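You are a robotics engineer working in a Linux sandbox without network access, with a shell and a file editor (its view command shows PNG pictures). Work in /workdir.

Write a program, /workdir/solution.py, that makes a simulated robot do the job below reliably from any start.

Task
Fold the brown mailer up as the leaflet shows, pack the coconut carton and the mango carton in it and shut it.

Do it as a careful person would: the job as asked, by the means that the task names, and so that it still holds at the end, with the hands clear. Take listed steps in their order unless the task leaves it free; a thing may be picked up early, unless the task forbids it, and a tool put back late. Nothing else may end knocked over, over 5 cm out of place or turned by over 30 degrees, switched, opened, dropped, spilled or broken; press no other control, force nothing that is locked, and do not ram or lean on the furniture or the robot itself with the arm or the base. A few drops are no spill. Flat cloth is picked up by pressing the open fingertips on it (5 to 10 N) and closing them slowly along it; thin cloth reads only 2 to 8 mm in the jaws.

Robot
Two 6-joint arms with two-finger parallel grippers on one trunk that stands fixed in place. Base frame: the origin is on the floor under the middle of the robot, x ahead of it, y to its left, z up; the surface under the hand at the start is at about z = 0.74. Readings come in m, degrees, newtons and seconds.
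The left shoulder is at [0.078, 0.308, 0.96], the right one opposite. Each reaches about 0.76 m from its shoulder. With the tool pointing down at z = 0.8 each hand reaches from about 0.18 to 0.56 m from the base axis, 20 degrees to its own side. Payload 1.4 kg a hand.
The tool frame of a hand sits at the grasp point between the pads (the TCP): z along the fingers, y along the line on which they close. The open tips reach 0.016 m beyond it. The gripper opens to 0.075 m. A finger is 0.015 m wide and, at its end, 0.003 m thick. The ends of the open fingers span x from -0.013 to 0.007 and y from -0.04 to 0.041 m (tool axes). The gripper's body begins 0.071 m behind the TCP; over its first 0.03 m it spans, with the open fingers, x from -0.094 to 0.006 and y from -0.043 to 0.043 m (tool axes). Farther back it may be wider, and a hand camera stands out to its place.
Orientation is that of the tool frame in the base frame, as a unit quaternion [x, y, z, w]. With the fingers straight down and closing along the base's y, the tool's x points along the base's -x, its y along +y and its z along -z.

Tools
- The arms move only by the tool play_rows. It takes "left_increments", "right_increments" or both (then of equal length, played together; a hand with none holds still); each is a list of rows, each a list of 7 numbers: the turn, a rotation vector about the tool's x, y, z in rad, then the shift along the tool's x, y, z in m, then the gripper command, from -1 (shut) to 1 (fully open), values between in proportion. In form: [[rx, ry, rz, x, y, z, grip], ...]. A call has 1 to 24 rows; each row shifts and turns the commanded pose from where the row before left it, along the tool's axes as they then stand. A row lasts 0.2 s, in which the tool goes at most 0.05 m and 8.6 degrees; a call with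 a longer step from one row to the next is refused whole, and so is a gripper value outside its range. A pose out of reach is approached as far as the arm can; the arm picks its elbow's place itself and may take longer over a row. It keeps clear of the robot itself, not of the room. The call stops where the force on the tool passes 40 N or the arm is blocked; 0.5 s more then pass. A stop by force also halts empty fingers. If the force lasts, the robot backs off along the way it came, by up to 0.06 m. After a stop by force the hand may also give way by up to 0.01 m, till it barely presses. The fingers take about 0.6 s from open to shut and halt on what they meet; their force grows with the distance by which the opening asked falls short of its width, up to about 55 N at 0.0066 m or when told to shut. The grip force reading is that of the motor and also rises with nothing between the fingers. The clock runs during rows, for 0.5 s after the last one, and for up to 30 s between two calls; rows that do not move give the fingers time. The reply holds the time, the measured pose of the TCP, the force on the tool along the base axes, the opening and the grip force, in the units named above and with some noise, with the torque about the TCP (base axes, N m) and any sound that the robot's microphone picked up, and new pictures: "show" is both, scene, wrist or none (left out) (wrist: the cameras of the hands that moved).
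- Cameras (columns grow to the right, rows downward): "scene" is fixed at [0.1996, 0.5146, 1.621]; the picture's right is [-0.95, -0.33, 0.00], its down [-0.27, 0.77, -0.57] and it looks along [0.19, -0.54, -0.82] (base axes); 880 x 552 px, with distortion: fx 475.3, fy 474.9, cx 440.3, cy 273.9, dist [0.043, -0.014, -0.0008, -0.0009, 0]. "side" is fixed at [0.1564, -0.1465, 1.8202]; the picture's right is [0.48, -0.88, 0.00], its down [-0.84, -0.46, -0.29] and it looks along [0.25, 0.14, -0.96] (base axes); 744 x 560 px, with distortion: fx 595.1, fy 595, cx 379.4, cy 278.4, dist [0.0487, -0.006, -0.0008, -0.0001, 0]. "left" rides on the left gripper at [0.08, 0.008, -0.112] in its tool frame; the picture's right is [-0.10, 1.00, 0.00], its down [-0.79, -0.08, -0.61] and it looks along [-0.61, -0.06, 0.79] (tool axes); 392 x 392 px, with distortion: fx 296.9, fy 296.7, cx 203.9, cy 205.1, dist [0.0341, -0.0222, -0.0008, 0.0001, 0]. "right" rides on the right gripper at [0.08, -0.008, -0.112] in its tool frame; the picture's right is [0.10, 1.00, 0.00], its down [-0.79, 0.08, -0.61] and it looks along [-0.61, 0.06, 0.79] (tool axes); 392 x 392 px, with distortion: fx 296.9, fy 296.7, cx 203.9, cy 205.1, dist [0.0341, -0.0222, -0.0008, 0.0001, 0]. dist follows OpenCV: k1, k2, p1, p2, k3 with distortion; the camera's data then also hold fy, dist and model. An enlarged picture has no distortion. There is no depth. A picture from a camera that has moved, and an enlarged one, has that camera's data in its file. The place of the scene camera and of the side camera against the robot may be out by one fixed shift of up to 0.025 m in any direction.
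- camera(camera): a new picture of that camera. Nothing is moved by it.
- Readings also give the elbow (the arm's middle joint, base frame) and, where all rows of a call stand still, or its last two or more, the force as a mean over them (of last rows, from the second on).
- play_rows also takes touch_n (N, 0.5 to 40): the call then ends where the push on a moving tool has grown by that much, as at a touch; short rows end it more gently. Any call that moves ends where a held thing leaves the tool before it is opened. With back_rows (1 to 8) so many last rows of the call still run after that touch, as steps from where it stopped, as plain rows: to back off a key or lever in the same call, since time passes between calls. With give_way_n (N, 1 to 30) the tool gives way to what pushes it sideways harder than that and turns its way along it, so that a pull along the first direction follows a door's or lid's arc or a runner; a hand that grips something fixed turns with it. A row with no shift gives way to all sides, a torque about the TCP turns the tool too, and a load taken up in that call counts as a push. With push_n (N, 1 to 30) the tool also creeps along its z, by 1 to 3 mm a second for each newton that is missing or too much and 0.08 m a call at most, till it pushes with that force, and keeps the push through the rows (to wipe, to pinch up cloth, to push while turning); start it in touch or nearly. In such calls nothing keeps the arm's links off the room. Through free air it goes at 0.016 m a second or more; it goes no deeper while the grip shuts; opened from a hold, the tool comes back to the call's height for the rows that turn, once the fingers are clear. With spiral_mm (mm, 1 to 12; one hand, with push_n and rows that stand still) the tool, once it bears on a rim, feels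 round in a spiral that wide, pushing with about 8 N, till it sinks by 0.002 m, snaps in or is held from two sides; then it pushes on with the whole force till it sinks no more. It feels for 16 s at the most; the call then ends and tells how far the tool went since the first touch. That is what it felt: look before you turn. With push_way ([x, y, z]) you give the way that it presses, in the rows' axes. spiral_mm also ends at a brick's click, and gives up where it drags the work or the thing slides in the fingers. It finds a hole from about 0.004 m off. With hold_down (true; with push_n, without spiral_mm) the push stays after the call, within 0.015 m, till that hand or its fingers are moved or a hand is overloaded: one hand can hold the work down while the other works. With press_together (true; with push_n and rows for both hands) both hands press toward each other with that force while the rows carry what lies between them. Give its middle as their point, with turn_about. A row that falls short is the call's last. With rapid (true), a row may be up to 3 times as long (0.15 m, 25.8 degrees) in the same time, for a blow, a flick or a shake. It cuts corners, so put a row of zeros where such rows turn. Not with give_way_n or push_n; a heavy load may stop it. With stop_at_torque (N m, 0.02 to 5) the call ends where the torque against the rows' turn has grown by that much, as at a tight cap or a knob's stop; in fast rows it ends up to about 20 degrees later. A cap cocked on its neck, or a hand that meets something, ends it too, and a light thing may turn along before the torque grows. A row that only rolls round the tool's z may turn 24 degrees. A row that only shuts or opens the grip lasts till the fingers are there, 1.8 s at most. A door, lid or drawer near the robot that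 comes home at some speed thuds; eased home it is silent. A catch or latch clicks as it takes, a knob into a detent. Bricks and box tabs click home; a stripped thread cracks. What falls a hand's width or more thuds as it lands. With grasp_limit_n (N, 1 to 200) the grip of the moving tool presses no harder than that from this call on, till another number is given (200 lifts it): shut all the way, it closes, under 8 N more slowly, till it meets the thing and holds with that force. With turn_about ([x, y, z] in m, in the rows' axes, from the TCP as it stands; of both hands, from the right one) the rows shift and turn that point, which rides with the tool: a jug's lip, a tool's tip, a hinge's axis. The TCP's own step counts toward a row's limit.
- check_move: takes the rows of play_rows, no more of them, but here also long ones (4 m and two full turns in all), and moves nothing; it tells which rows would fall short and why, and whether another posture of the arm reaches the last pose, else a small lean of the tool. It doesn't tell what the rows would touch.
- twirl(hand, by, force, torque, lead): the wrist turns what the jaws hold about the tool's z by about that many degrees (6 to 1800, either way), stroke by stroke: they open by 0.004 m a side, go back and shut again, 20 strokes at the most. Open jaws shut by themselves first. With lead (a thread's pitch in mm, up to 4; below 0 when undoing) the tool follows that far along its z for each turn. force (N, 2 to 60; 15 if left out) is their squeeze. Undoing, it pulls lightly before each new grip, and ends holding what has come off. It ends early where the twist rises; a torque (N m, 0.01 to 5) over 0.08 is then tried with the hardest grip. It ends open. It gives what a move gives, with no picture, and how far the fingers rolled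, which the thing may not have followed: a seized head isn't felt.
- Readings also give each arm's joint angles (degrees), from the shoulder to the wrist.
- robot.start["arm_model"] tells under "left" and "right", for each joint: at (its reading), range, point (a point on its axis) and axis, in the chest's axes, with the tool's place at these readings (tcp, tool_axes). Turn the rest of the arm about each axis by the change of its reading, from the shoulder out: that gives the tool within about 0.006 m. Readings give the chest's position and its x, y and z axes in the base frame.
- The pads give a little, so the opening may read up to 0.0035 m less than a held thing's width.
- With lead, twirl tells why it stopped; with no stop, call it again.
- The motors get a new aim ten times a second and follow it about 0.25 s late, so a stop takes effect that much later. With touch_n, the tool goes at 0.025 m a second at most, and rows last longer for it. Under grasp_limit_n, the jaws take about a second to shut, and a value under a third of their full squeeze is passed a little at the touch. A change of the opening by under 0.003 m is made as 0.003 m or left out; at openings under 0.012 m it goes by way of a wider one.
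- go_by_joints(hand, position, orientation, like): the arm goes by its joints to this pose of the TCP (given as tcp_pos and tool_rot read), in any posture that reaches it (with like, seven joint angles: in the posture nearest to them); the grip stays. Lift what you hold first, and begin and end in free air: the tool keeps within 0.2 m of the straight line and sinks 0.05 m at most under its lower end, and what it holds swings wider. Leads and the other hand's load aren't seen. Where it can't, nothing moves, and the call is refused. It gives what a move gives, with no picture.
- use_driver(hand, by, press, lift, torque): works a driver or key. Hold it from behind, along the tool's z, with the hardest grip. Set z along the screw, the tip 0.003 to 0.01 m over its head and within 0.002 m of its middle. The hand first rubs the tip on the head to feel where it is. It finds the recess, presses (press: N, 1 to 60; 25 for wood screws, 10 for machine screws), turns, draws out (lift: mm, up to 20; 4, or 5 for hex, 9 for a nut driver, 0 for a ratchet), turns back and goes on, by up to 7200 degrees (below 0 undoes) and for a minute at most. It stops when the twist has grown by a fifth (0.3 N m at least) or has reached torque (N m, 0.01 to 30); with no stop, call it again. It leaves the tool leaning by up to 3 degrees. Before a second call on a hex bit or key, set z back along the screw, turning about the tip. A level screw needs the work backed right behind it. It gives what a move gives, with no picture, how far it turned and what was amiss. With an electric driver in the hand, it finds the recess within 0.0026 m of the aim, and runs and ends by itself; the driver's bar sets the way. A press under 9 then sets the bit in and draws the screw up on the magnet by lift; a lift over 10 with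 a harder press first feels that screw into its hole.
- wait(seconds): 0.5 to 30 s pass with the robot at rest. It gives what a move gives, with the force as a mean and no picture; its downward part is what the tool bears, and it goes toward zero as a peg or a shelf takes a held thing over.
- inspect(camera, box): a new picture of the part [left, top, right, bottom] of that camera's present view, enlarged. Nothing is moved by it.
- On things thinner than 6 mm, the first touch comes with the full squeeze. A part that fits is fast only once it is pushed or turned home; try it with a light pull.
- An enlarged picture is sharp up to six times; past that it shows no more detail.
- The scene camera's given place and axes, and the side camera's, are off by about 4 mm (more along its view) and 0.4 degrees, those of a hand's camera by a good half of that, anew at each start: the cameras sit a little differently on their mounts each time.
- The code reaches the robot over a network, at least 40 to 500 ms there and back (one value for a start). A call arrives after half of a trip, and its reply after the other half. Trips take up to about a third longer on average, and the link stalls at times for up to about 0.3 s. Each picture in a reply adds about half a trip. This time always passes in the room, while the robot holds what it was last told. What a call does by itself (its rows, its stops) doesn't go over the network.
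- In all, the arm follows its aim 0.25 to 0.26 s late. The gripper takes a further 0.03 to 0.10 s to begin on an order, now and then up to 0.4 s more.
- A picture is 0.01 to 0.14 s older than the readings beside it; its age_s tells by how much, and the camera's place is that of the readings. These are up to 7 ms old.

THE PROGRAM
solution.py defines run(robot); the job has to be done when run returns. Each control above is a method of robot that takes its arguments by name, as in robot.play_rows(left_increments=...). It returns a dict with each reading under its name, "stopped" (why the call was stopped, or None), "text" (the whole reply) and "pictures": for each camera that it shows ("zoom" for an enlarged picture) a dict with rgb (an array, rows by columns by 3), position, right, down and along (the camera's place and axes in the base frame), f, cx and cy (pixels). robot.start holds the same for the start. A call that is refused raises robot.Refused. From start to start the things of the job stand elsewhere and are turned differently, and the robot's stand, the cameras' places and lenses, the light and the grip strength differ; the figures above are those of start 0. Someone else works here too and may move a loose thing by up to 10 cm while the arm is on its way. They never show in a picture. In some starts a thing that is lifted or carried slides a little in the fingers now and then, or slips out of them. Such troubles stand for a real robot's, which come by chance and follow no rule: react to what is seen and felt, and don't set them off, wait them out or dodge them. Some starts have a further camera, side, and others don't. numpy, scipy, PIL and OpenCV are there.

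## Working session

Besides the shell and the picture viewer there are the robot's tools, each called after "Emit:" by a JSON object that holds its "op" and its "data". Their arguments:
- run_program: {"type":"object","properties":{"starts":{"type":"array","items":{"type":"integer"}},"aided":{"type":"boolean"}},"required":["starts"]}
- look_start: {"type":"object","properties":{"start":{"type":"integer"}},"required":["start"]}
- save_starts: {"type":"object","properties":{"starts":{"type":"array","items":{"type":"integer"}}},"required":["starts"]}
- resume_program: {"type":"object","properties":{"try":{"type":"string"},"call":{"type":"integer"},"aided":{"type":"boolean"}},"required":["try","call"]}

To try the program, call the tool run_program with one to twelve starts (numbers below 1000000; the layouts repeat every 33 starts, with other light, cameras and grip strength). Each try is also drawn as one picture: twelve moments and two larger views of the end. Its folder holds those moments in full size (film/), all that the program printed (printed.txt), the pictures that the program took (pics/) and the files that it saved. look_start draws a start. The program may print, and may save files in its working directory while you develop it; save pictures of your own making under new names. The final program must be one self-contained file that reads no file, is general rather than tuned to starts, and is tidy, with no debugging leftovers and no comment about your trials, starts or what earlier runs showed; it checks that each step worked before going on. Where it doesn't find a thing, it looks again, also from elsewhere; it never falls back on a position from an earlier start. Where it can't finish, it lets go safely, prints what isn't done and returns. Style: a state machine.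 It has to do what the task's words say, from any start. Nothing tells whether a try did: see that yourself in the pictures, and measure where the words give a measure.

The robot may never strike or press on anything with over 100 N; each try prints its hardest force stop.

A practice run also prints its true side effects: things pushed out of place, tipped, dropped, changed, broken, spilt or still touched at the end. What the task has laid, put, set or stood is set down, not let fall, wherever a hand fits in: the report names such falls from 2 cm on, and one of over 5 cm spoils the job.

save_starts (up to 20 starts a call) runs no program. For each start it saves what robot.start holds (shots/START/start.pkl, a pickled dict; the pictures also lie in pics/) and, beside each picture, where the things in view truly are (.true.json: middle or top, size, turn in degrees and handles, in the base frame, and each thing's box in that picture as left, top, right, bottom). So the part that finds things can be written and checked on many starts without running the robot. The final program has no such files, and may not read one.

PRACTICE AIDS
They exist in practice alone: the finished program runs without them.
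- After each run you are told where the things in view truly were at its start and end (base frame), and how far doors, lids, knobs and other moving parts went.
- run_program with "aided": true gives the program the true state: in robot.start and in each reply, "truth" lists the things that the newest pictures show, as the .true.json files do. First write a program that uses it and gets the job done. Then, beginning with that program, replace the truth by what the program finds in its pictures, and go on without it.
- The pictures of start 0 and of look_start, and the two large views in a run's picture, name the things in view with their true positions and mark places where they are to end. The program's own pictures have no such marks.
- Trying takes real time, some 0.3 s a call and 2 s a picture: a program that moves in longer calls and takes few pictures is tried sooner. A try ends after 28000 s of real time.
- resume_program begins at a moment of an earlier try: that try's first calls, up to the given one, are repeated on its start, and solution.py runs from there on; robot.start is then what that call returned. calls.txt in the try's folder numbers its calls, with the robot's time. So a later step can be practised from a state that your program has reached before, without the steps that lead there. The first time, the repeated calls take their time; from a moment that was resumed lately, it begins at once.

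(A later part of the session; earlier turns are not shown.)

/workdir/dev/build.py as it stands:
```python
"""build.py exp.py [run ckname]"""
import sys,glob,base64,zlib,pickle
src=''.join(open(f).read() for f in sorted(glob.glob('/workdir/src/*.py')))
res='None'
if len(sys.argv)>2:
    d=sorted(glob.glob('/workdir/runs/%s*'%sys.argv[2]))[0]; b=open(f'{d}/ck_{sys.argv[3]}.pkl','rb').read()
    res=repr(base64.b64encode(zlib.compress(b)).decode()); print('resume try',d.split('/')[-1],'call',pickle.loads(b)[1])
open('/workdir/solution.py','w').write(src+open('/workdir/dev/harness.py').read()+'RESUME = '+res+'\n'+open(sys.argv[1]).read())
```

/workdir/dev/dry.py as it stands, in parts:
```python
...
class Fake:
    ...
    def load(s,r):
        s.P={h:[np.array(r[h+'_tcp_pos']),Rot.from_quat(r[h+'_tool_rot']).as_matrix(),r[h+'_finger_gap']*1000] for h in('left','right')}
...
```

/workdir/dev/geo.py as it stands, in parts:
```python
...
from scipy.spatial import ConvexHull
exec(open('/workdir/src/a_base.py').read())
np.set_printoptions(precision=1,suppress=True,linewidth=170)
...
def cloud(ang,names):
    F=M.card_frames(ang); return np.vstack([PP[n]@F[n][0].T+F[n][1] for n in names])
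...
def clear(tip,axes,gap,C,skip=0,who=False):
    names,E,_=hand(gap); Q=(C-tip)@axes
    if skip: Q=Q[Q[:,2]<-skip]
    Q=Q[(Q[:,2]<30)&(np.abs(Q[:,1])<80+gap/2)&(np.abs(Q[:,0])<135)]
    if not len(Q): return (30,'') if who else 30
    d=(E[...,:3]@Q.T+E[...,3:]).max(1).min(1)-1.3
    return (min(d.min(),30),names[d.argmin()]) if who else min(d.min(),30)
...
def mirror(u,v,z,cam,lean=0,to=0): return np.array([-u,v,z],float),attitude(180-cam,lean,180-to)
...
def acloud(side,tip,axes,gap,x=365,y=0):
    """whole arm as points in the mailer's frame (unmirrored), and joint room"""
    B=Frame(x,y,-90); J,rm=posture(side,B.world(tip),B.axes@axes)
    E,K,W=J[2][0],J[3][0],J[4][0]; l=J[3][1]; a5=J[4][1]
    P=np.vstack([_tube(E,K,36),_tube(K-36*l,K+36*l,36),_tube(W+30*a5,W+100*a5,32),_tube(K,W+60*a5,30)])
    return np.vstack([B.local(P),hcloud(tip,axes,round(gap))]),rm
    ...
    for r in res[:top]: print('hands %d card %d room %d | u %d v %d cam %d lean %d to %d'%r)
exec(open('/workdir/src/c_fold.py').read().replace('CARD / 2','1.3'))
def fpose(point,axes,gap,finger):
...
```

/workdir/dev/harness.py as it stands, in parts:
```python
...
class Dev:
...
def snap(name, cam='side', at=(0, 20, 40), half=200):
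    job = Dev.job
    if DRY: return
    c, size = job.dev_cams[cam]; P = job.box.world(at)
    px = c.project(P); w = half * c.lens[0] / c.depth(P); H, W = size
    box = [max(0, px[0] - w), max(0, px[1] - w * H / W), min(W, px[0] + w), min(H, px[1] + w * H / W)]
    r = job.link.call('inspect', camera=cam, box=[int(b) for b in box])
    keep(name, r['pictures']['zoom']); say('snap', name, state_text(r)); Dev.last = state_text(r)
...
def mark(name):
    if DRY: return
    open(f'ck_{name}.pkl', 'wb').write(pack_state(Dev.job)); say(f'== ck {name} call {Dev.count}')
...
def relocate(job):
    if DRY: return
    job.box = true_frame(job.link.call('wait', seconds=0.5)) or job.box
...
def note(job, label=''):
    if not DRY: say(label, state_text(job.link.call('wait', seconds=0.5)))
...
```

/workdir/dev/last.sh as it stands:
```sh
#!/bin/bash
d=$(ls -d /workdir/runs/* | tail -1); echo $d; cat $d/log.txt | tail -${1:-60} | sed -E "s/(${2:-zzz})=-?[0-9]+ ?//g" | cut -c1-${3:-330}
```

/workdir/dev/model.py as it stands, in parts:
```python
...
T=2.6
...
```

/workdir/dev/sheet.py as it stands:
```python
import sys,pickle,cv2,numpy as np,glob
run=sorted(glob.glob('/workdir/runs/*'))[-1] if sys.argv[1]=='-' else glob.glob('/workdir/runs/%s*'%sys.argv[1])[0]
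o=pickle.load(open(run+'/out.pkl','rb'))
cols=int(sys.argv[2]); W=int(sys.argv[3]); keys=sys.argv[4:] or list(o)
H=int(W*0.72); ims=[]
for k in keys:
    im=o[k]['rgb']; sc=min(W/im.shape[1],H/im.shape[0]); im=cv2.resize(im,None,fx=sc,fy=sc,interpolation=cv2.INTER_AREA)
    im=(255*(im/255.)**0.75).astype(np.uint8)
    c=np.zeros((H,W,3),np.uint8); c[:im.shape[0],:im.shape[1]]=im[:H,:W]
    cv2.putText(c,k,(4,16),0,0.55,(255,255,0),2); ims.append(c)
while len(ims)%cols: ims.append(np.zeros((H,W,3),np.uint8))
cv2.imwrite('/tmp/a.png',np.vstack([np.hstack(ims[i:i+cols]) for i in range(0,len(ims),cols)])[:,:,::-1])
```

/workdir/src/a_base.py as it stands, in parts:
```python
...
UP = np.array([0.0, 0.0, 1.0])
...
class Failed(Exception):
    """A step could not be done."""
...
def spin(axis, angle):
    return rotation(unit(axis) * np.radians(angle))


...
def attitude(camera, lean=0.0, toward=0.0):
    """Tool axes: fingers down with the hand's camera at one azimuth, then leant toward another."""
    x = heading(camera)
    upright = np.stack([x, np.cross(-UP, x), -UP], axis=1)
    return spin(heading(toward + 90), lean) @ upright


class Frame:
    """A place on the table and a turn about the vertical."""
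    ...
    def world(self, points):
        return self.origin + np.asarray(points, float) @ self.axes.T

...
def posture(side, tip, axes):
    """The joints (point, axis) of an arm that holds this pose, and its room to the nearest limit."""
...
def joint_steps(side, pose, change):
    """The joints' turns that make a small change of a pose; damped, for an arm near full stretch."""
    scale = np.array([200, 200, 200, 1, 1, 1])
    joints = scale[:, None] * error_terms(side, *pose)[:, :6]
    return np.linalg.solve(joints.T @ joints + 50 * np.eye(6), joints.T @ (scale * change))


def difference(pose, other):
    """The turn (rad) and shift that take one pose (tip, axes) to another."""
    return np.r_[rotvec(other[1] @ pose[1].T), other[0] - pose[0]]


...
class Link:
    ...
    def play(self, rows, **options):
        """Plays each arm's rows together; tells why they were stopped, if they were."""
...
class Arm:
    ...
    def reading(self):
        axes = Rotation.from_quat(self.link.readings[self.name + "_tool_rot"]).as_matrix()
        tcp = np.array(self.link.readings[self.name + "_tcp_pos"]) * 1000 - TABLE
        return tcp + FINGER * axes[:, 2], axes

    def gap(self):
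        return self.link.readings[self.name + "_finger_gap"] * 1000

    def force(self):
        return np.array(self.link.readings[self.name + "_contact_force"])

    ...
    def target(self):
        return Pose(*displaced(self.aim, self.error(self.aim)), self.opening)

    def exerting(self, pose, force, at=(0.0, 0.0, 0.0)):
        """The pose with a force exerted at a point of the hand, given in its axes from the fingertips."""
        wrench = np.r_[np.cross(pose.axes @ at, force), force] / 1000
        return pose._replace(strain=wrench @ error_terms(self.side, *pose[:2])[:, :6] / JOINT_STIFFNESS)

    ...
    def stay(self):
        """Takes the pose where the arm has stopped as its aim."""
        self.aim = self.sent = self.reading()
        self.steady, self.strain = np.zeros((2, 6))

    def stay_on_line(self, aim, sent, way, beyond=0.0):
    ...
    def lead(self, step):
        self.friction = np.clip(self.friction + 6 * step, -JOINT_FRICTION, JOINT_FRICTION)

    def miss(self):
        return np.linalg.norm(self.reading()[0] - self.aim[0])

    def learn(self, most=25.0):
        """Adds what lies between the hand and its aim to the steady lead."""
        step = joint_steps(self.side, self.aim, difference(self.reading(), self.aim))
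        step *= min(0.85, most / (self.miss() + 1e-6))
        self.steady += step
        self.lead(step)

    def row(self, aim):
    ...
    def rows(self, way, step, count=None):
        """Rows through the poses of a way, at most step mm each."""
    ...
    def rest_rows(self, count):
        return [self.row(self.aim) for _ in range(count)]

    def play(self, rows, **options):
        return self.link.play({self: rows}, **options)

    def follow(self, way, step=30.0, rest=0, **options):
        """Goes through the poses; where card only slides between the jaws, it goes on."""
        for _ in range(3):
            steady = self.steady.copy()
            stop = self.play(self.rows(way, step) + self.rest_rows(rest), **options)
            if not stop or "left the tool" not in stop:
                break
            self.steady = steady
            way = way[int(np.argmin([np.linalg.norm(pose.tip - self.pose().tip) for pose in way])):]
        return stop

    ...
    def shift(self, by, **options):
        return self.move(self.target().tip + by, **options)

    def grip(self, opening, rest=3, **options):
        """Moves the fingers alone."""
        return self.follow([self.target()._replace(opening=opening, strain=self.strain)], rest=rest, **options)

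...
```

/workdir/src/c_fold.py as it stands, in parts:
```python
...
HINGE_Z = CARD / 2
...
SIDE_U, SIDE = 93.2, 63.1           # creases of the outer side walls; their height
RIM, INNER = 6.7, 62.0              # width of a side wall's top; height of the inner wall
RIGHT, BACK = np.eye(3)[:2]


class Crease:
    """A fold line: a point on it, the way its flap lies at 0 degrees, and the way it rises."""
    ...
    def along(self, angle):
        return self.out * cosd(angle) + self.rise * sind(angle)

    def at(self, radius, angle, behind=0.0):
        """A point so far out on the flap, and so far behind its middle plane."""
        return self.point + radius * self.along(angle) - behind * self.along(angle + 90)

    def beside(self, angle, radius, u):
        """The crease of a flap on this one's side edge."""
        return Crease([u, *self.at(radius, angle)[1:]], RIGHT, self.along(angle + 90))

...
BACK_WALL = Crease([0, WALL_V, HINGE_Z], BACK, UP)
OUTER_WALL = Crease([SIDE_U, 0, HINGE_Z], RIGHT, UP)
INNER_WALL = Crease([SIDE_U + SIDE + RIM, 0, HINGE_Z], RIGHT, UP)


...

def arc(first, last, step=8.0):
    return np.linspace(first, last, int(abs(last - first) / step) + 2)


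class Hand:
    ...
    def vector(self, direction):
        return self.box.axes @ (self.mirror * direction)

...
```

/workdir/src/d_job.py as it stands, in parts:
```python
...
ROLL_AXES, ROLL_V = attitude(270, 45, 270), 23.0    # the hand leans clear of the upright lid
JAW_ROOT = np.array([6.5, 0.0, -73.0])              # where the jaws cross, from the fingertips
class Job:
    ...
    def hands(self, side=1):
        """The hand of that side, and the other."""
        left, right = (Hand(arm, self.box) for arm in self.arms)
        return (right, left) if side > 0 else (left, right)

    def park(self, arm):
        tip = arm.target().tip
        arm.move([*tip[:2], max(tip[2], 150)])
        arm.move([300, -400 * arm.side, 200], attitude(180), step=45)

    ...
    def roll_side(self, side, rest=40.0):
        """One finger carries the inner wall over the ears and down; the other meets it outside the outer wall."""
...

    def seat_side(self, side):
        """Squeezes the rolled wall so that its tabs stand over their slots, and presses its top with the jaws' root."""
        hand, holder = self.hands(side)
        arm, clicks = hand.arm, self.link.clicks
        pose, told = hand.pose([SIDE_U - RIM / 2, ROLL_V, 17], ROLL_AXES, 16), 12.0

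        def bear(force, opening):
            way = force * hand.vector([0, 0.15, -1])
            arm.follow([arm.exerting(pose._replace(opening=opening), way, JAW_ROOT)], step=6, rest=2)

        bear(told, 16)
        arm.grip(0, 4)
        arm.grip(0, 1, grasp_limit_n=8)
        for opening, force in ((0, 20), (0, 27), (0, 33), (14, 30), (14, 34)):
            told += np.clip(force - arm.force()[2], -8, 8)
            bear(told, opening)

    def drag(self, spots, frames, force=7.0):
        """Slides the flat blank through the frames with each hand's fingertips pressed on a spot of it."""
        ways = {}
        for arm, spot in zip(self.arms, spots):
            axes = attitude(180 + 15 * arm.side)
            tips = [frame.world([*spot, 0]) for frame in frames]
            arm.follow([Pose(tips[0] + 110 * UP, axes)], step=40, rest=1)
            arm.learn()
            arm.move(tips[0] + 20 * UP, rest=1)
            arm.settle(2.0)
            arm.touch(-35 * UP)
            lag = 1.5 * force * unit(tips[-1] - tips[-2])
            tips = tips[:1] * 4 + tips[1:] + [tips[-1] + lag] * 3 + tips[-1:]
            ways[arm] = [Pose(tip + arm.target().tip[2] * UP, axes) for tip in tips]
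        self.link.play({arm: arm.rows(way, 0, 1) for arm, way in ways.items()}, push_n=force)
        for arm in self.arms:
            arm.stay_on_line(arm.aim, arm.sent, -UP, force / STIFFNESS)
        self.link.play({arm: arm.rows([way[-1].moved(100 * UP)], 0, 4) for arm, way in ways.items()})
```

```bash
cd /workdir && python - <<'E'
import re
p='src/a_base.py'; s=open(p).read()
s=s.replace('''        """Takes the pose where the arm has stopped as its aim."""
        self.aim = self.sent = self.reading()
        self.steady, self.strain = np.zeros((2, 6))
''','''        """Takes the pose where the arm has stopped as its aim."""
        self.aim = self.sent = self.reading()
        self.steady = -self.friction - self.strain
''')
s=s.replace('''    def learn(self, most=25.0):
        """Adds what lies between the hand and its aim to the steady lead."""
        step = joint_steps(self.side, self.aim, difference(self.reading(), self.aim))
        step *= min(0.85, most / (self.miss() + 1e-6))
        self.steady += step
        self.lead(step)
''','''    def correction(self, most):
        """The joints' turns that take the hand toward its aim, by so many mm at most."""
        step = joint_steps(self.side, self.aim, difference(self.reading(), self.aim))
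        step *= min(0.85, most / (self.miss() + 1e-6))
        self.lead(step)
        return step

    def learn(self, most=25.0):
        self.steady = self.steady + self.correction(most)
''')
s=s.replace('''        for _ in range(3):
            steady = self.steady.copy()
            stop = self.play(self.rows(way, step) + self.rest_rows(rest), **options)
            if not stop or "left the tool" not in stop:
                break
            self.steady = steady
''','''        for _ in range(4):
            stop = self.play(self.rows(way, step) + self.rest_rows(rest), **options)
            if not stop or "left the tool" not in stop:
                break
''')
s=s.replace('''        steady = self.steady.copy()
        for part in np.array_split(np.arange(len(way)), parts):
            if part[0]:
                self.learn(6.0)
            self.follow([way[k] for k in part], step, **options)
        self.steady, self.strain = steady, self.strain + self.steady - steady
''','''        behind = np.zeros(6)
        for part in np.array_split(np.arange(len(way)), parts):
            if part[0]:
                behind = behind + self.correction(6.0)
            self.follow([way[k]._replace(strain=way[k].strain + behind) for k in part], step, **options)
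''')
open(p,'w').write(s)
p='src/d_job.py'; s=open(p).read()
a=s.index('    def seat_side'); b=s.index('    def drag')
s=s[:a]+'''    def seat_side(self, side):
        """Squeezes the rolled wall so that its tabs stand over their slots, and presses its top with the jaws' root."""
        hand, holder = self.hands(side)
        arm, clicks = hand.arm, self.link.clicks

        def bear(force, opening, height=18):
            pose = hand.pose([SIDE_U - RIM / 2, ROLL_V, height], ROLL_AXES, opening)
            arm.follow([arm.exerting(pose, force * hand.vector([0, 0.15, -1]), JAW_ROOT)], step=6, rest=2)

        for height in (18, 23, 28):
            bear(4, 16, height)
            arm.grip(0, 4, grasp_limit_n=25)
            if arm.gap() < 11.5:
                break
        else:
            raise Failed("the inner wall won't stand upright")
        arm.grip(0, 1, grasp_limit_n=8)
        told = 8.0
        for _ in range(9):
            latched = self.link.clicks >= clicks + 2
            if latched and arm.force()[2] > 21:
                break
            told += np.clip(30 - arm.force()[2], -8, 8)
            bear(told, 14 if latched else 0)
        if self.link.clicks == clicks:
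            raise Failed("the tabs won't go into their slots")
        bear(told * 0.6, 14)
        arm.grip(0, 3, grasp_limit_n=25)

'''+s[b:]
open(p,'w').write(s)
E
cat > /tmp/e4.py <<'E'
def experiment(job):
    Dev.quiet = False; Dev.all = True
    job.roll_side(-1, 35); mark('rolledL')
    job.seat_side(-1); mark('seatedL')
    hand, holder = job.hands(-1)
    for h in (hand, holder):
        h.arm.grip(26); h.arm.follow([h.arm.target()], step=6); h.arm.shift(h.vector([0, -40, 90]))
    note(job, 'sides'); relocate(job)
    for a in job.arms: job.park(a)
    mark('sides'); snap('a', 'side'); snap('b', 'scene')
E
python dev/build.py /tmp/e4.py 056 stripL
```

```text
resume try 056_start32 call 367
```

Emit:
{"op": "resume_program", "data": {"try": "056_start32", "call": 367, "aided": true}}

```text
start 32: the program ran to its end; ended at 813 s after 37 calls; force stops 1, the hardest at 42 N; side effects: none; picture: runs/057_start32/film.png
truly, at the start (base frame, m): brown mailer middle [0.347, -0.007, 0.741], turned -97.0 degrees; coconut carton middle [0.411, 0.362, 0.75], turned -127.0 degrees; brown mailer inside top [0.351, -0.007, 0.743], turned -97.0 degrees; mango carton middle [0.432, -0.413, 0.75], turned 156.0 degrees; brown mailer left inner wall middle [0.369, 0.186, 0.741], turned to 0.0 degrees (shut 90.0, open 0.0); brown mailer left wall top middle [0.365, 0.152, 0.741], turned to 0.0 degrees (shut 90.0, open 0.0); brown mailer right inner wall middle [0.325, -0.2, 0.741], turned to 0.0 degrees (shut 90.0, open 0.0); brown mailer right wall top middle [0.329, -0.166, 0.741], turned to 0.0 degrees (shut 90.0, open 0.0); brown mailer left outer wall middle [0.361, 0.117, 0.741], turned to -0.0 degrees (shut 90.0, open 0.0);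 brown mailer right outer wall middle [0.333, -0.131, 0.741], turned to -0.0 degrees (shut 90.0, open 0.0); brown mailer right back ear middle [0.42, -0.131, 0.741], turned to 0.0 degrees (shut 90.0, open 0.0); brown mailer left front ear middle [0.274, 0.117, 0.741], turned to -0.0 degrees (shut 90.0, open 0.0); brown mailer left back ear middle [0.446, 0.097, 0.741], turned to 0.0 degrees (shut 90.0, open 0.0); brown mailer right front ear middle [0.248, -0.111, 0.741], turned to -0.0 degrees (shut 90.0, open 0.0); brown mailer right lid wing middle [0.509, -0.131, 0.741], turned to 0.0 degrees (shut 90.0, open 0.0); brown mailer back wall middle [0.435, -0.017, 0.741], turned to -0.0 degrees (shut 90.0, open 0.0)
truly, at the end (base frame, m): brown mailer middle [0.374, -0.009, 0.741], turned -90.0 degrees; coconut carton middle [0.41, 0.363, 0.75], turned -131.0 degrees; mango carton middle [0.432, -0.413, 0.75], turned 156.0 degrees; brown mailer right lid wing middle [0.431, -0.114, 0.86], turned to 0.0 degrees (shut 90.0, open 0.0); brown mailer left lid wing middle [0.433, 0.096, 0.86], turned to 0.5 degrees (shut 90.0, open 0.0); brown mailer right wall top middle [0.373, -0.099, 0.805], turned to 89.4 degrees (shut 90.0, open 0.0); brown mailer left wall top middle [0.375, 0.082, 0.804], turned to 90.8 degrees (shut 90.0, open 0.0); brown mailer right outer wall middle [0.373, -0.102, 0.773], turned to 89.6 degrees (shut 90.0, open 0.0); brown mailer right inner wall middle [0.373, -0.095, 0.774], turned to 89.9 degrees (shut 90.0, open 0.0); brown mailer left front ear middle [0.344, 0.082, 0.771], turned to 89.5 degrees (shut 90.0, open 0.0); brown mailer left outer wall middle [0.375, 0.085, 0.773], turned to 89.6 degrees (shut 90.0, open 0.0); brown mailer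 right back ear middle [0.405, -0.099, 0.772], turned to 89.5 degrees (shut 90.0, open 0.0); brown mailer left inner wall middle [0.375, 0.078, 0.773], turned to 88.5 degrees (shut 90.0, open 0.0); brown mailer left back ear middle [0.406, 0.081, 0.772], turned to 89.5 degrees (shut 90.0, open 0.0); brown mailer tuck flap middle [0.434, -0.009, 0.942], turned to -0.0 degrees (shut 90.0, open 0.0); brown mailer lid middle [0.432, -0.009, 0.859], turned to -0.3 degrees (shut 90.0, open 0.0)
truly, parts that move: brown mailer left inner wall turns from 90 (shut) to 0 (open) degrees: 0 at the start, 0 to 108.7 on the way, 88.5 at the end; brown mailer left wall top turns from 90 (shut) to 0 (open) degrees: 0 at the start, -0.1 to 98.8 on the way, 90.8 at the end; brown mailer right inner wall turns from 90 (shut) to 0 (open) degrees: 0 at the start, 0 to 90.2 on the way, 89.9 at the end; brown mailer right wall top turns from 90 (shut) to 0 (open) degrees: 0 at the start, 0 to 90.6 on the way, 89.4 at the end; brown mailer left outer wall turns from 90 (shut) to 0 (open) degrees: -0 at the start, -0 to 90.4 on the way, 89.6 at the end; brown mailer right outer wall turns from 90 (shut) to 0 (open) degrees: -0 at the start, -0 to 90.4 on the way, 89.6 at the end; brown mailer right back ear turns from 90 (shut) to 0 (open) degrees: 0 at the start, 0 to 89.5 on the way, 89.5 at the end; brown mailer left front ear turns from 90 (shut) to 0 (open) degrees: -0 at the start, -0 to 90 on the way, 89.5 at the end
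```

```bash
cd /workdir && dev/last.sh 28 'be.|fe.' 200; python dev/sheet.py - 2 700
```

```text
/workdir/runs/057_start32
#379 772s l tip -79 23 29 |e -0 -0 -0 |F 1 -1 3 |g 36 |O 1 -0 8  [375 -3 2 -91/0] back=86 front=91 inL=48 inR=90 outL=90 outR=90 topL=99 topR=90
#380 774s l tip -84 23 25 |e -0 0 2 |F 0 -4 10 |g 26 |O 1 1 9  [375 -3 2 -91/0] back=86 front=91 inL=61 inR=90 outL=90 outR=90 topL=98 topR=90
== ck rolledL call 380
#381 775s l tip -84 30 23 |e 6 7 5 |F -5 -13 22 |g 22 |O 0 3 14  [378 -6 2 -93/0] back=86 front=91 inL=72 inR=90 outL=90 outR=90 topL=90 topR=90
#382 777s l tip -84 30 23 |e 6 7 5 |F -3 -12 22 |g 22 |O -1 4 12  [378 -6 2 -93/0] back=86 front=91 inL=77 inR=90 outL=90 outR=90 topL=87 topR=90
#383 779s l tip -84 30 25 |e 6 7 2 |F -1 -3 6 |g 19 |O 2 2 11  [378 -6 2 -93/0] back=86 front=91 inL=88 inR=90 outL=90 outR=90 topL=79 topR=90
#384 781s l tip -89 30 25 |e 1 7 2 |F 2 -0 4 |g 9 |O 0 1 11  [378 -6 2 -93/0] back=86 front=91 inL=109 inR=90 outL=90 outR=90 topL=71 topR=90
#385 782s l tip -89 29 25 |e 1 6 2 |F -1 -1 4 |g 9 |O 1 0 10  [378 -6 2 -93/0] back=86 front=91 inL=108 inR=90 outL=90 outR=90 topL=72 topR=90
#386 784s l tip -89 29 17 |e 1 6 -1 |F -1 -1 10 |g 10 |O 1 1 11 heard: click, click [378 -6 2 -93/0] back=88 front=91 inL=100 inR=90 outL=90 outR=90 topL=81 topR=90
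#387 785s l tip -91 26 14 |e -1 3 -4 |F 0 -1 13 |g 14 |O 1 -0 9  [378 -5 2 -92/0] back=89 front=91 inL=95 inR=90 outL=90 outR=90 topL=85 topR=90
#388 787s l tip -91 25 11 |e -1 2 -7 |F -2 -3 22 |g 14 |O 0 1 9  [378 -5 2 -92/0] back=89 front=91 inL=90 inR=90 outL=90 outR=90 topL=90 topR=90
#389 788s l tip -90 26 14 |e -0 3 -4 |F 1 2 10 |g 14 |O 1 -1 12  
#390 790s l tip -89 26 13 |e 1 3 -4 |F -0 0 12 |g 9 |O 0 1 9  [378 -5 2 -92/1] back=89 front=91 inL=90 inR=90 outL=90 outR=90 topL=91 topR=90
== ck seatedL call 390
#391 792s l tip -87 26 14 |e 3 3 -4 |F 2 0 10 |g 26 |O 0 -0 8  [377 -5 2 -92/1] back=89 front=91 inL=88 inR=90 outL=90 outR=90 topL=91 topR=90
#392 794s l tip -85 26 15 |e 4 3 -3 |F 0 -0 1 |g 26 |O 1 -1 10  [377 -4 2 -92/1] back=89 front=91 inL=88 inR=90 outL=90 outR=90 topL=91 topR=90
#393 795s l tip -85 -11 110 |e 4 6 3 |F -1 -0 -1 |g 26 |O 1 -0 7  
#394 797s r tip 88 16 11 |e -4 5 2 |F -1 -1 6 |g 26  [375 -8 2 -90/0] back=89 front=91 inL=88 inR=90 outL=90 outR=90 topL=91 topR=90
#395 800s r tip 98 8 23 |e 6 -3 13 |F -0 1 -1 |g 26  [374 -9 1 -90/0] back=89 front=91 inL=88 inR=90 outL=90 outR=90 topL=91 topR=89
#396 802s r tip 99 -33 110 |e 7 -4 11 |F -0 1 -1 |g 26  [374 -9 1 -90/0] front=91 inL=88 inR=90 outL=90 outR=90 topL=91 topR=89
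sides [374 -9 1 -90/0] front=91 inL=88 inR=90 outL=90 outR=90 topL=91 topR=89
#399 806s l tip -90 -12 152 |e 5 4 2 |F -1 1 -1 |g 26  [374 -9 1 -90/0] front=91 inL=88 inR=90 outL=90 outR=90 topL=91 topR=89
#400 808s l tip -410 -82 201 |e -2 -4 1 |F 1 -2 -0 |g 26  [374 -9 1 -90/0] back=89 front=91 inL=88 inR=90 outL=90 outR=90 topL=91 topR=89
#401 809s r tip 93 -30 163 |e 5 -0 13 |F -0 0 -2 |g 26  [374 -9 1 -90/0] back=89 front=91 inL=88 inR=90 outR=90 topL=91 topR=89
#402 812s r tip 389 -76 214 |e -3 -6 14 |F -1 -1 -1 |g 26  [374 -9 1 -90/0] inL=88 inR=90 outL=90 outR=90 topL=91 topR=89
== ck sides call 402
snap a [374 -9 1 -90/0] inL=88 inR=90 outL=90 outR=90 topL=91 topR=89
snap b [374 -9 1 -90/0] inL=88 inR=90 outL=90 outR=90 topL=91 topR=89
```

View /tmp/a.png

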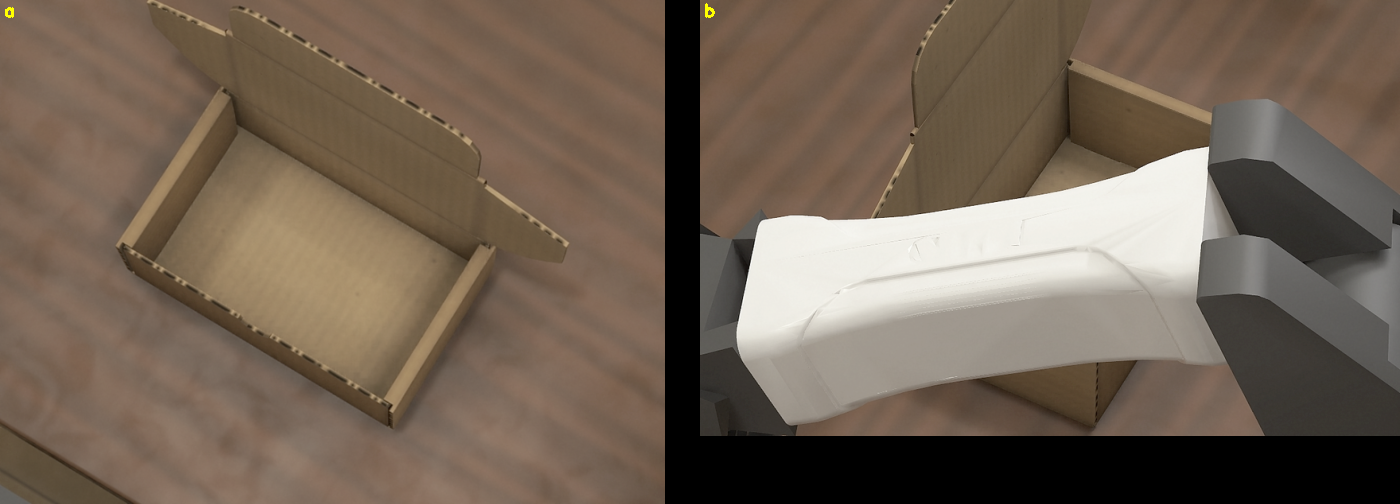

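```bash
cd /workdir && cat >> src/c_fold.py <<'E'
E
python - <<'E'
p='/workdir/src/c_fold.py'; s=open(p).read()
s=s.replace('''RIGHT, BACK = np.eye(3)[:2]
''','''LID, TUCK = 109.7, 58.0             # lengths of the lid and its tuck flap
WING_U, WING = 82.0, 54.0           # creases of the lid's wings; their width
RIGHT, BACK = np.eye(3)[:2]
''')
s=s.replace('''INNER_WALL = Crease([SIDE_U + SIDE + RIM, 0, HINGE_Z], RIGHT, UP)
''','''LID_HINGE = Crease(BACK_WALL.at(62.9, 90), UP, -BACK)
''')
s=s.replace('''def arc(first''','''def tuck_flap(lid, u):
    """The tuck flap's crease, with the lid so far from upright."""
    return Crease(LID_HINGE.at(LID, lid) + u * RIGHT, UP, -BACK)


def arc(first''')
open(p,'w').write(s)
E
cat > /tmp/g1.py <<'E'
exec(open('/workdir/dev/geo.py').read())
BOX=dict(front=90,back=90,outR=90,outL=90,topR=90,topL=90,inR=90,inL=90,feR=90,feL=90,beR=90,beL=90)
# holder: left hand on left wall
hp=mirror(90,23,15,270,45,270); H,rm=acloud(-1,*hp,9,378); T=cKDTree(H)
for side_lean in (25,35,45,55):
  for u in (45,60):
    for L,Tk in ((-25,100),(-35,110),(-45,115)):
        out=[]
        for t,r in ((0,80),(0,24),(.33,24),(.66,24),(1,24)):
            f=tuck_flap(L*t,u); a=(L+Tk)*t
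            A=spin(RIGHT,a)@attitude(0,side_lean,0)
            tip=f.at(24,a)-A[:,2]*(r-24)
            P,rm=acloud(1,tip,A,10,378)
            W=Frame(378,0,-90).world(P)
            slab=np.linalg.norm(np.maximum(0,np.c_[W[:,0]-165,W[:,2]-130]),axis=1).min()
            out.append('%3d/%3d/%3d'%(rm,min(99,T.query(P)[0].min()),slab))
        print(side_lean,u,L,Tk,out)
E
python /tmp/g1.py
```

```text
25 45 -25 100 ['  9/ 99/281', ' 22/ 72/261', ' 57/ 34/231', ' 47/  4/182', ' 24/  3/ 78']
25 45 -35 110 ['  9/ 99/281', ' 22/ 72/261', ' 57/ 36/236', ' 48/  4/189', ' 23/ 10/ 77']
25 45 -45 115 ['  9/ 99/281', ' 22/ 72/261', ' 55/ 43/243', ' 53/  6/204', ' 32/ 18/ 97']
25 60 -25 100 ['  9/ 99/285', ' 22/ 81/261', ' 58/ 44/231', ' 44/ 15/182', ' 23/ 16/ 77']
25 60 -35 110 ['  9/ 99/285', ' 22/ 81/261', ' 58/ 45/236', ' 46/ 17/189', ' 22/ 23/ 76']
25 60 -45 115 ['  9/ 99/285', ' 22/ 81/261', ' 55/ 50/243', ' 51/ 20/204', ' 31/ 32/ 96']
35 45 -25 100 [' 19/ 99/283', ' 31/ 78/257', ' 57/ 51/230', ' 42/ 19/181', ' 19/ 18/ 76']
35 45 -35 110 [' 19/ 99/283', ' 31/ 78/257', ' 57/ 52/236', ' 43/ 19/188', ' 18/ 23/ 76']
35 45 -45 115 [' 19/ 99/283', ' 31/ 78/257', ' 57/ 56/243', ' 48/ 23/202', ' 27/ 33/ 96']
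35 60 -25 100 [' 18/ 99/283', ' 30/ 89/257', ' 56/ 61/230', ' 40/ 34/181', ' 18/ 33/ 76']
35 60 -35 110 [' 18/ 99/283', ' 30/ 89/257', ' 55/ 62/236', ' 41/ 33/188', ' 17/ 37/ 75']
35 60 -45 115 [' 18/ 99/283', ' 30/ 89/257', ' 55/ 66/243', ' 46/ 38/202', ' 26/ 46/ 95']
45 45 -25 100 [' 27/ 99/273', ' 40/ 80/253', ' 56/ 67/230', ' 38/ 39/178', ' 15/ 37/ 76']
45 45 -35 110 [' 27/ 99/273', ' 40/ 80/253', ' 55/ 68/236', ' 40/ 38/180', ' 15/ 40/ 79']
45 45 -45 115 [' 27/ 99/273', ' 40/ 80/253', ' 55/ 71/243', ' 45/ 41/194', ' 23/ 48/ 99']
45 60 -25 100 [' 25/ 99/273', ' 39/ 92/253', ' 54/ 78/230', ' 36/ 54/179', ' 14/ 52/ 76']
45 60 -35 110 [' 25/ 99/273', ' 39/ 92/253', ' 53/ 79/236', ' 38/ 53/180', ' 14/ 55/ 79']
45 60 -45 115 [' 25/ 99/273', ' 39/ 92/253', ' 53/ 83/243', ' 43/ 55/194', ' 22/ 60/ 99']
55 45 -25 100 [' 35/ 99/263', ' 37/ 82/248', ' 46/ 77/230', ' 36/ 59/170', ' 13/ 57/ 82']
55 45 -35 110 [' 35/ 99/263', ' 37/ 82/248', ' 45/ 80/236', ' 39/ 58/173', ' 13/ 60/ 87']
55 45 -45 115 [' 35/ 99/263', ' 37/ 82/248', ' 44/ 84/243', ' 43/ 60/188', ' 20/ 65/106']
55 60 -25 100 [' 32/ 99/263', ' 36/ 93/248', ' 44/ 90/230', ' 35/ 74/171', ' 12/ 72/ 82']
55 60 -35 110 [' 32/ 99/263', ' 36/ 93/248', ' 44/ 92/236', ' 37/ 73/174', ' 12/ 74/ 87']
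55 60 -45 115 [' 32/ 99/263', ' 36/ 93/248', ' 43/ 96/243', ' 42/ 74/189', ' 20/ 79/107']
```

```bash
cd /workdir && cat > /tmp/g2.py <<'E'
exec(open('/workdir/dev/geo.py').read())
BOX=dict(front=90,back=90,outR=90,outL=90,topR=90,topL=90,inR=90,inL=90,feR=90,feL=90,beR=90,beL=90)
B=Frame(378,0,-90)
for L in (-12,0):
  for lean in (55,65,75):
    for s,d in ((60,26),(70,26),(70,32)):
        out=[]
        for th,gap,back in ((0,45,40),(0,45,0),(50,3,0),(85,3,0),(105,3,0),(60,24,0),(60,24,20),(60,24,40)):
            w=LID_HINGE.beside(L,s,82)
            A=spin(LID_HINGE.along(L),-th)@spin(RIGHT,L)@attitude(0,lean,0)
            tip=w.at(d,th)-back*A[:,2]
            P,rm=acloud(1,tip,A,gap,378); W=B.world(P)
            slab=np.linalg.norm(np.maximum(0,np.c_[W[:,0]-165,W[:,2]-130]),axis=1).min()
            C=cloud(dict(BOX,lid=L,tuck=64,wR=th,wL=th),['tuck','lid','topR','front'])
            out.append('%3d/%3d/%3d/%3d'%(rm,clear(tip,A,gap,C),P[:,0].min(),slab))
        print(L,lean,s,d,*out,sep=' |')
E
python /tmp/g2.py
```

```text
-12 |55 |60 |26 | 22/ 30/137/254 | 32/ 21/105/245 | 47/  9/ 69/123 | 52/ -9/ 20/ 85 | 50/ -9/-43/ 86 | 46/ -1/ 60/106 | 44/ 11/ 68/101 | 43/ 26/ 76/ 99
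-12 |55 |70 |26 | 20/ 30/137/258 | 32/ 21/105/248 | 49/ 11/ 69/128 | 54/ -6/ 20/ 92 | 51/ -7/-43/ 93 | 47/  0/ 60/111 | 46/ 11/ 68/108 | 45/ 25/ 76/107
-12 |55 |70 |32 | 18/ 30/143/258 | 31/ 25/111/248 | 47/ 13/ 73/124 | 53/ -4/ 20/ 88 | 50/ -7/-45/ 89 | 46/  4/ 63/107 | 45/ 16/ 71/104 | 44/ 30/ 79/104
-12 |65 |60 |26 | 22/ 30/142/247 | 22/ 21/105/241 | 36/ 17/ 83/115 | 42/ -2/ 25/ 71 | 42/ -5/-49/ 72 | 35/  8/ 70/ 95 | 32/ 24/ 79/ 83 | 30/ 30/ 88/ 72
-12 |65 |70 |26 | 22/ 30/142/251 | 22/ 21/105/244 | 37/ 16/ 83/117 | 43/ -2/ 25/ 75 | 42/ -7/-49/ 76 | 36/  6/ 70/ 98 | 34/ 21/ 79/ 87 | 32/ 30/ 88/ 78
-12 |65 |70 |32 | 20/ 30/148/251 | 22/ 25/111/244 | 36/ 20/ 87/113 | 42/  1/ 25/ 70 | 41/ -7/-51/ 71 | 35/ 12/ 73/ 93 | 33/ 27/ 82/ 82 | 31/ 30/ 91/ 74
-12 |75 |60 |26 | 13/ 30/145/241 | 12/ 21/106/238 | 26/ 21/ 94/114 | 33/  8/ 32/ 72 | 33/  0/-52/ 73 | 25/ 20/ 80/ 95 | 22/ 30/ 90/ 80 | 19/ 30/ 99/ 65
-12 |75 |70 |26 | 13/ 30/145/244 | 12/ 21/106/241 | 27/ 21/ 94/116 | 34/  6/ 32/ 74 | 33/ -2/-51/ 75 | 26/ 16/ 80/ 97 | 23/ 30/ 90/ 82 | 20/ 30/ 99/ 67
-12 |75 |70 |32 | 13/ 30/151/244 | 12/ 26/112/241 | 26/ 26/ 98/112 | 33/ 11/ 32/ 68 | 32/  2/-54/ 69 | 25/ 22/ 83/ 92 | 22/ 30/ 93/ 77 | 19/ 30/102/ 62
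0 |55 |60 |26 | 33/ 30/137/227 | 34/ 21/105/223 | 32/  9/ 69/103 | 38/ -9/ 21/ 57 | 41/ -9/-44/ 59 | 31/ -1/ 60/ 83 | 29/ 11/ 68/ 69 | 27/ 26/ 76/ 58
0 |55 |70 |26 | 33/ 30/137/230 | 34/ 21/105/225 | 33/ 11/ 69/103 | 39/ -6/ 21/ 58 | 41/ -7/-44/ 59 | 32/  0/ 60/ 83 | 30/ 11/ 68/ 71 | 28/ 25/ 76/ 62
0 |55 |70 |32 | 33/ 30/143/230 | 34/ 25/111/225 | 32/ 13/ 73/ 99 | 38/ -4/ 21/ 52 | 40/ -7/-46/ 53 | 31/  4/ 63/ 78 | 29/ 16/ 71/ 66 | 27/ 30/ 79/ 58
0 |65 |60 |26 | 23/ 30/142/224 | 23/ 21/105/222 | 23/ 17/ 83/105 | 29/ -2/ 30/ 60 | 31/ -5/-47/ 61 | 22/  8/ 70/ 85 | 18/ 24/ 79/ 69 | 15/ 30/ 88/ 53
0 |65 |70 |26 | 23/ 30/142/226 | 23/ 21/105/223 | 24/ 16/ 83/105 | 30/ -2/ 30/ 60 | 31/ -7/-47/ 61 | 23/  6/ 70/ 85 | 19/ 21/ 79/ 69 | 16/ 30/ 88/ 53
0 |65 |70 |32 | 23/ 30/148/226 | 23/ 25/111/223 | 22/ 20/ 87/100 | 29/  1/ 30/ 54 | 31/ -7/-50/ 55 | 21/ 12/ 73/ 79 | 18/ 27/ 82/ 64 | 15/ 30/ 91/ 48
0 |75 |60 |26 | 13/ 30/145/222 | 13/ 21/106/222 | 16/ 21/ 94/ 77 | 23/  8/ 42/ 68 | 23/  0/-44/ 69 | 15/ 20/ 80/ 70 | 11/ 30/ 90/ 72 |  6/ 30/ 99/ 58
0 |75 |70 |26 | 13/ 30/145/223 | 13/ 21/106/222 | 16/ 21/ 94/ 87 | 23/  6/ 42/ 68 | 23/ -2/-44/ 69 | 15/ 16/ 80/ 79 | 11/ 30/ 90/ 75 |  7/ 30/ 99/ 58
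0 |75 |70 |32 | 13/ 30/151/223 | 13/ 26/112/222 | 15/ 26/ 98/ 85 | 22/ 11/ 42/ 62 | 22/  2/-47/ 63 | 14/ 22/ 83/ 78 | 10/ 30/ 93/ 69 |  6/ 30/102/ 53
```

```bash
cd /workdir && cat > /tmp/g3.py <<'E'
exec(open('/workdir/dev/geo.py').read())
import json,glob
for k in range(33):
    T={}
    for f in glob.glob(f'/workdir/shots/{k}/pics/*.true.json'):
        t=json.load(open(f)); 
        for x in (t if isinstance(t,list) else t['things']): T.setdefault(x['name'],x)
    m=T['brown mailer']; line='%2d box %3d %4d %4d |'%(k,m['centre'][0]*1000,m['centre'][1]*1000,m['yaw'])
    for n in ('coconut carton','mango carton'):
        c=T.get(n)
        if not c: line+=' none'; continue
        p=np.array([c['centre'][0]*1000,c['centre'][1]*1000,8]); side=1 if p[1]<0 else -1
        best=[]
        for lean in (0,15,30,45):
            best.append(max(min(posture(side,p+dz*UP,attitude(c['yaw']+f,lean*s,c['yaw']+f))[1] for dz in(0,60)) for f in (0,180) for s in ((1,-1) if lean<20 else (1,))))
        line+=' %3d %4d %4d %s |'%(p[0],p[1],c['yaw'],' '.join('%3d'%b for b in best))
    print(line, [ (n,x['centre'][:2],x.get('yaw')) for n,x in T.items() if 'mailer' not in n and 'carton' not in n])
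E
python /tmp/g3.py
```

```text
 0 box 341  -45 -112 | 597  165  138 -31  -3  25  54 | 528 -393   57  14  27  37  42 | []
 1 box 445   12  143 | 406  289  102  42  41  33  24 | 489 -342 -140  27  45  62  51 | []
 2 box 420  -23  -24 | 627  269   39 -16 -12  12  35 | 465 -419  118  29  46  63  51 | []
 3 box 466  -97 -122 | 612  204 -109 -14 -11 -12 -12 | 536 -446  -73   0  19  37  47 | []
 4 box 372  -56  -99 | 434  340   78  38  45  39  32 | 527 -287  -40  12  36  60  54 | []
 5 box 437    8 -115 | 349  301  -11  45  39  22   8 | 415 -290 -163  38  56  39  24 | []
 6 box 478  199   95 | 647  502  132 -38 -28 -30 -20 | 552 -139  -28 -11  11  34  52 | []
 7 box 460   78 -126 | 615  327 -119  -3   3   7  22 | 648 -316 -136 -15 -10   0  22 | []
 8 box 417 -148  -76 | 386  182  148  39  54  36  22 | 521 -411 -142  11  31  51  49 | []
 9 box 408  -22 -123 | 403  294   42  40  54  42  32 | 476 -396   65  32  36  33  26 | []
10 box 449   77 -128 | 611  347  160 -33  -3  27  56 | 689 -197   47 -38 -19 -19   5 | []
11 box 304   26  -53 | 354  368  -52  46  45  40  36 | 318 -323 -117  42  41  31  27 | []
12 box 410  107 -118 | 473  440  -79  31  34  28  20 | 486 -258 -156  26  50  59  43 | []
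13 box 358   45 -161 | 395  316  -37  41  52  39  29 | 389 -369   75  38  41  21   9 | []
14 box 429   65  -57 | 427  411  165  34  54  49  36 | 641 -186   29 -42 -21  10  40 | []
15 box 457   -8  -36 | 318  358   64  46  36  26  21 | 378 -278   22  42  46  30  16 | []
16 box 381  -52  122 | 450  292 -111  36  44  42  35 | 532 -333  126  11  32  53  50 | []
17 box 500   99 -138 | 509  397 -109  20  37  50  46 | 509 -285  100  28  31  29  21 | []
18 box 315   -5  -61 | 444  351  -17  33  55  49  35 | 330 -445  -62  44  44  30  19 | []
19 box 546  188  150 | 398  433 -154  36  58  40  25 | 638 -178  101 -32 -32 -34 -38 | []
20 box 413   69  -86 | 592  334 -135 -17   4  29  53 | 618 -177  -88 -19 -16 -16 -15 | []
21 box 450  111 -179 | 434  392   65  35  50  56  47 | 397 -295 -126  42  54  44  37 | []
22 box 429 -141  -90 | 544  231 -156   0  27  55  61 | 567 -379 -150 -10  14  40  56 | []
23 box 399  -23 -154 | 286  298  -48  36  39  16  11 | 293 -361 -118  36  43  28  13 | []
24 box 435 -103 -103 | 568  305  -93   9   8   8   4 | 524 -441 -131  10  24  35  44 | []
25 box 442  -74   70 | 413  221   62  40  43  36  27 | 452 -395  154  30  54  51  35 | []
26 box 353  -34  -70 | 593  159  150 -33  -1  30  62 | 605 -284  143 -20   0  25  49 | []
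27 box 391   14 -106 | 404  347  -43  40  54  46  38 | 472 -351  148  29  51  56  42 | []
28 box 379    0  139 | 505  393 -143  15  44  68  52 | 468 -224   41  29  50  57  44 | []
29 box 543  105   43 | 610  518   11 -50 -21  12  43 | 597  -94 -158 -45 -12  20  53 | []
30 box 491   62   98 | 545  341 -139   1  28  54  58 | 483 -339  -59  29  44  58  47 | []
31 box 518 -111  113 | 409  196    2  37  58  42  27 | 509 -380 -157  15  43  66  56 | []
32 box 347   -7  -97 | 411  362 -127  39  55  45  35 | 432 -413  156  33  56  47  31 | []
```

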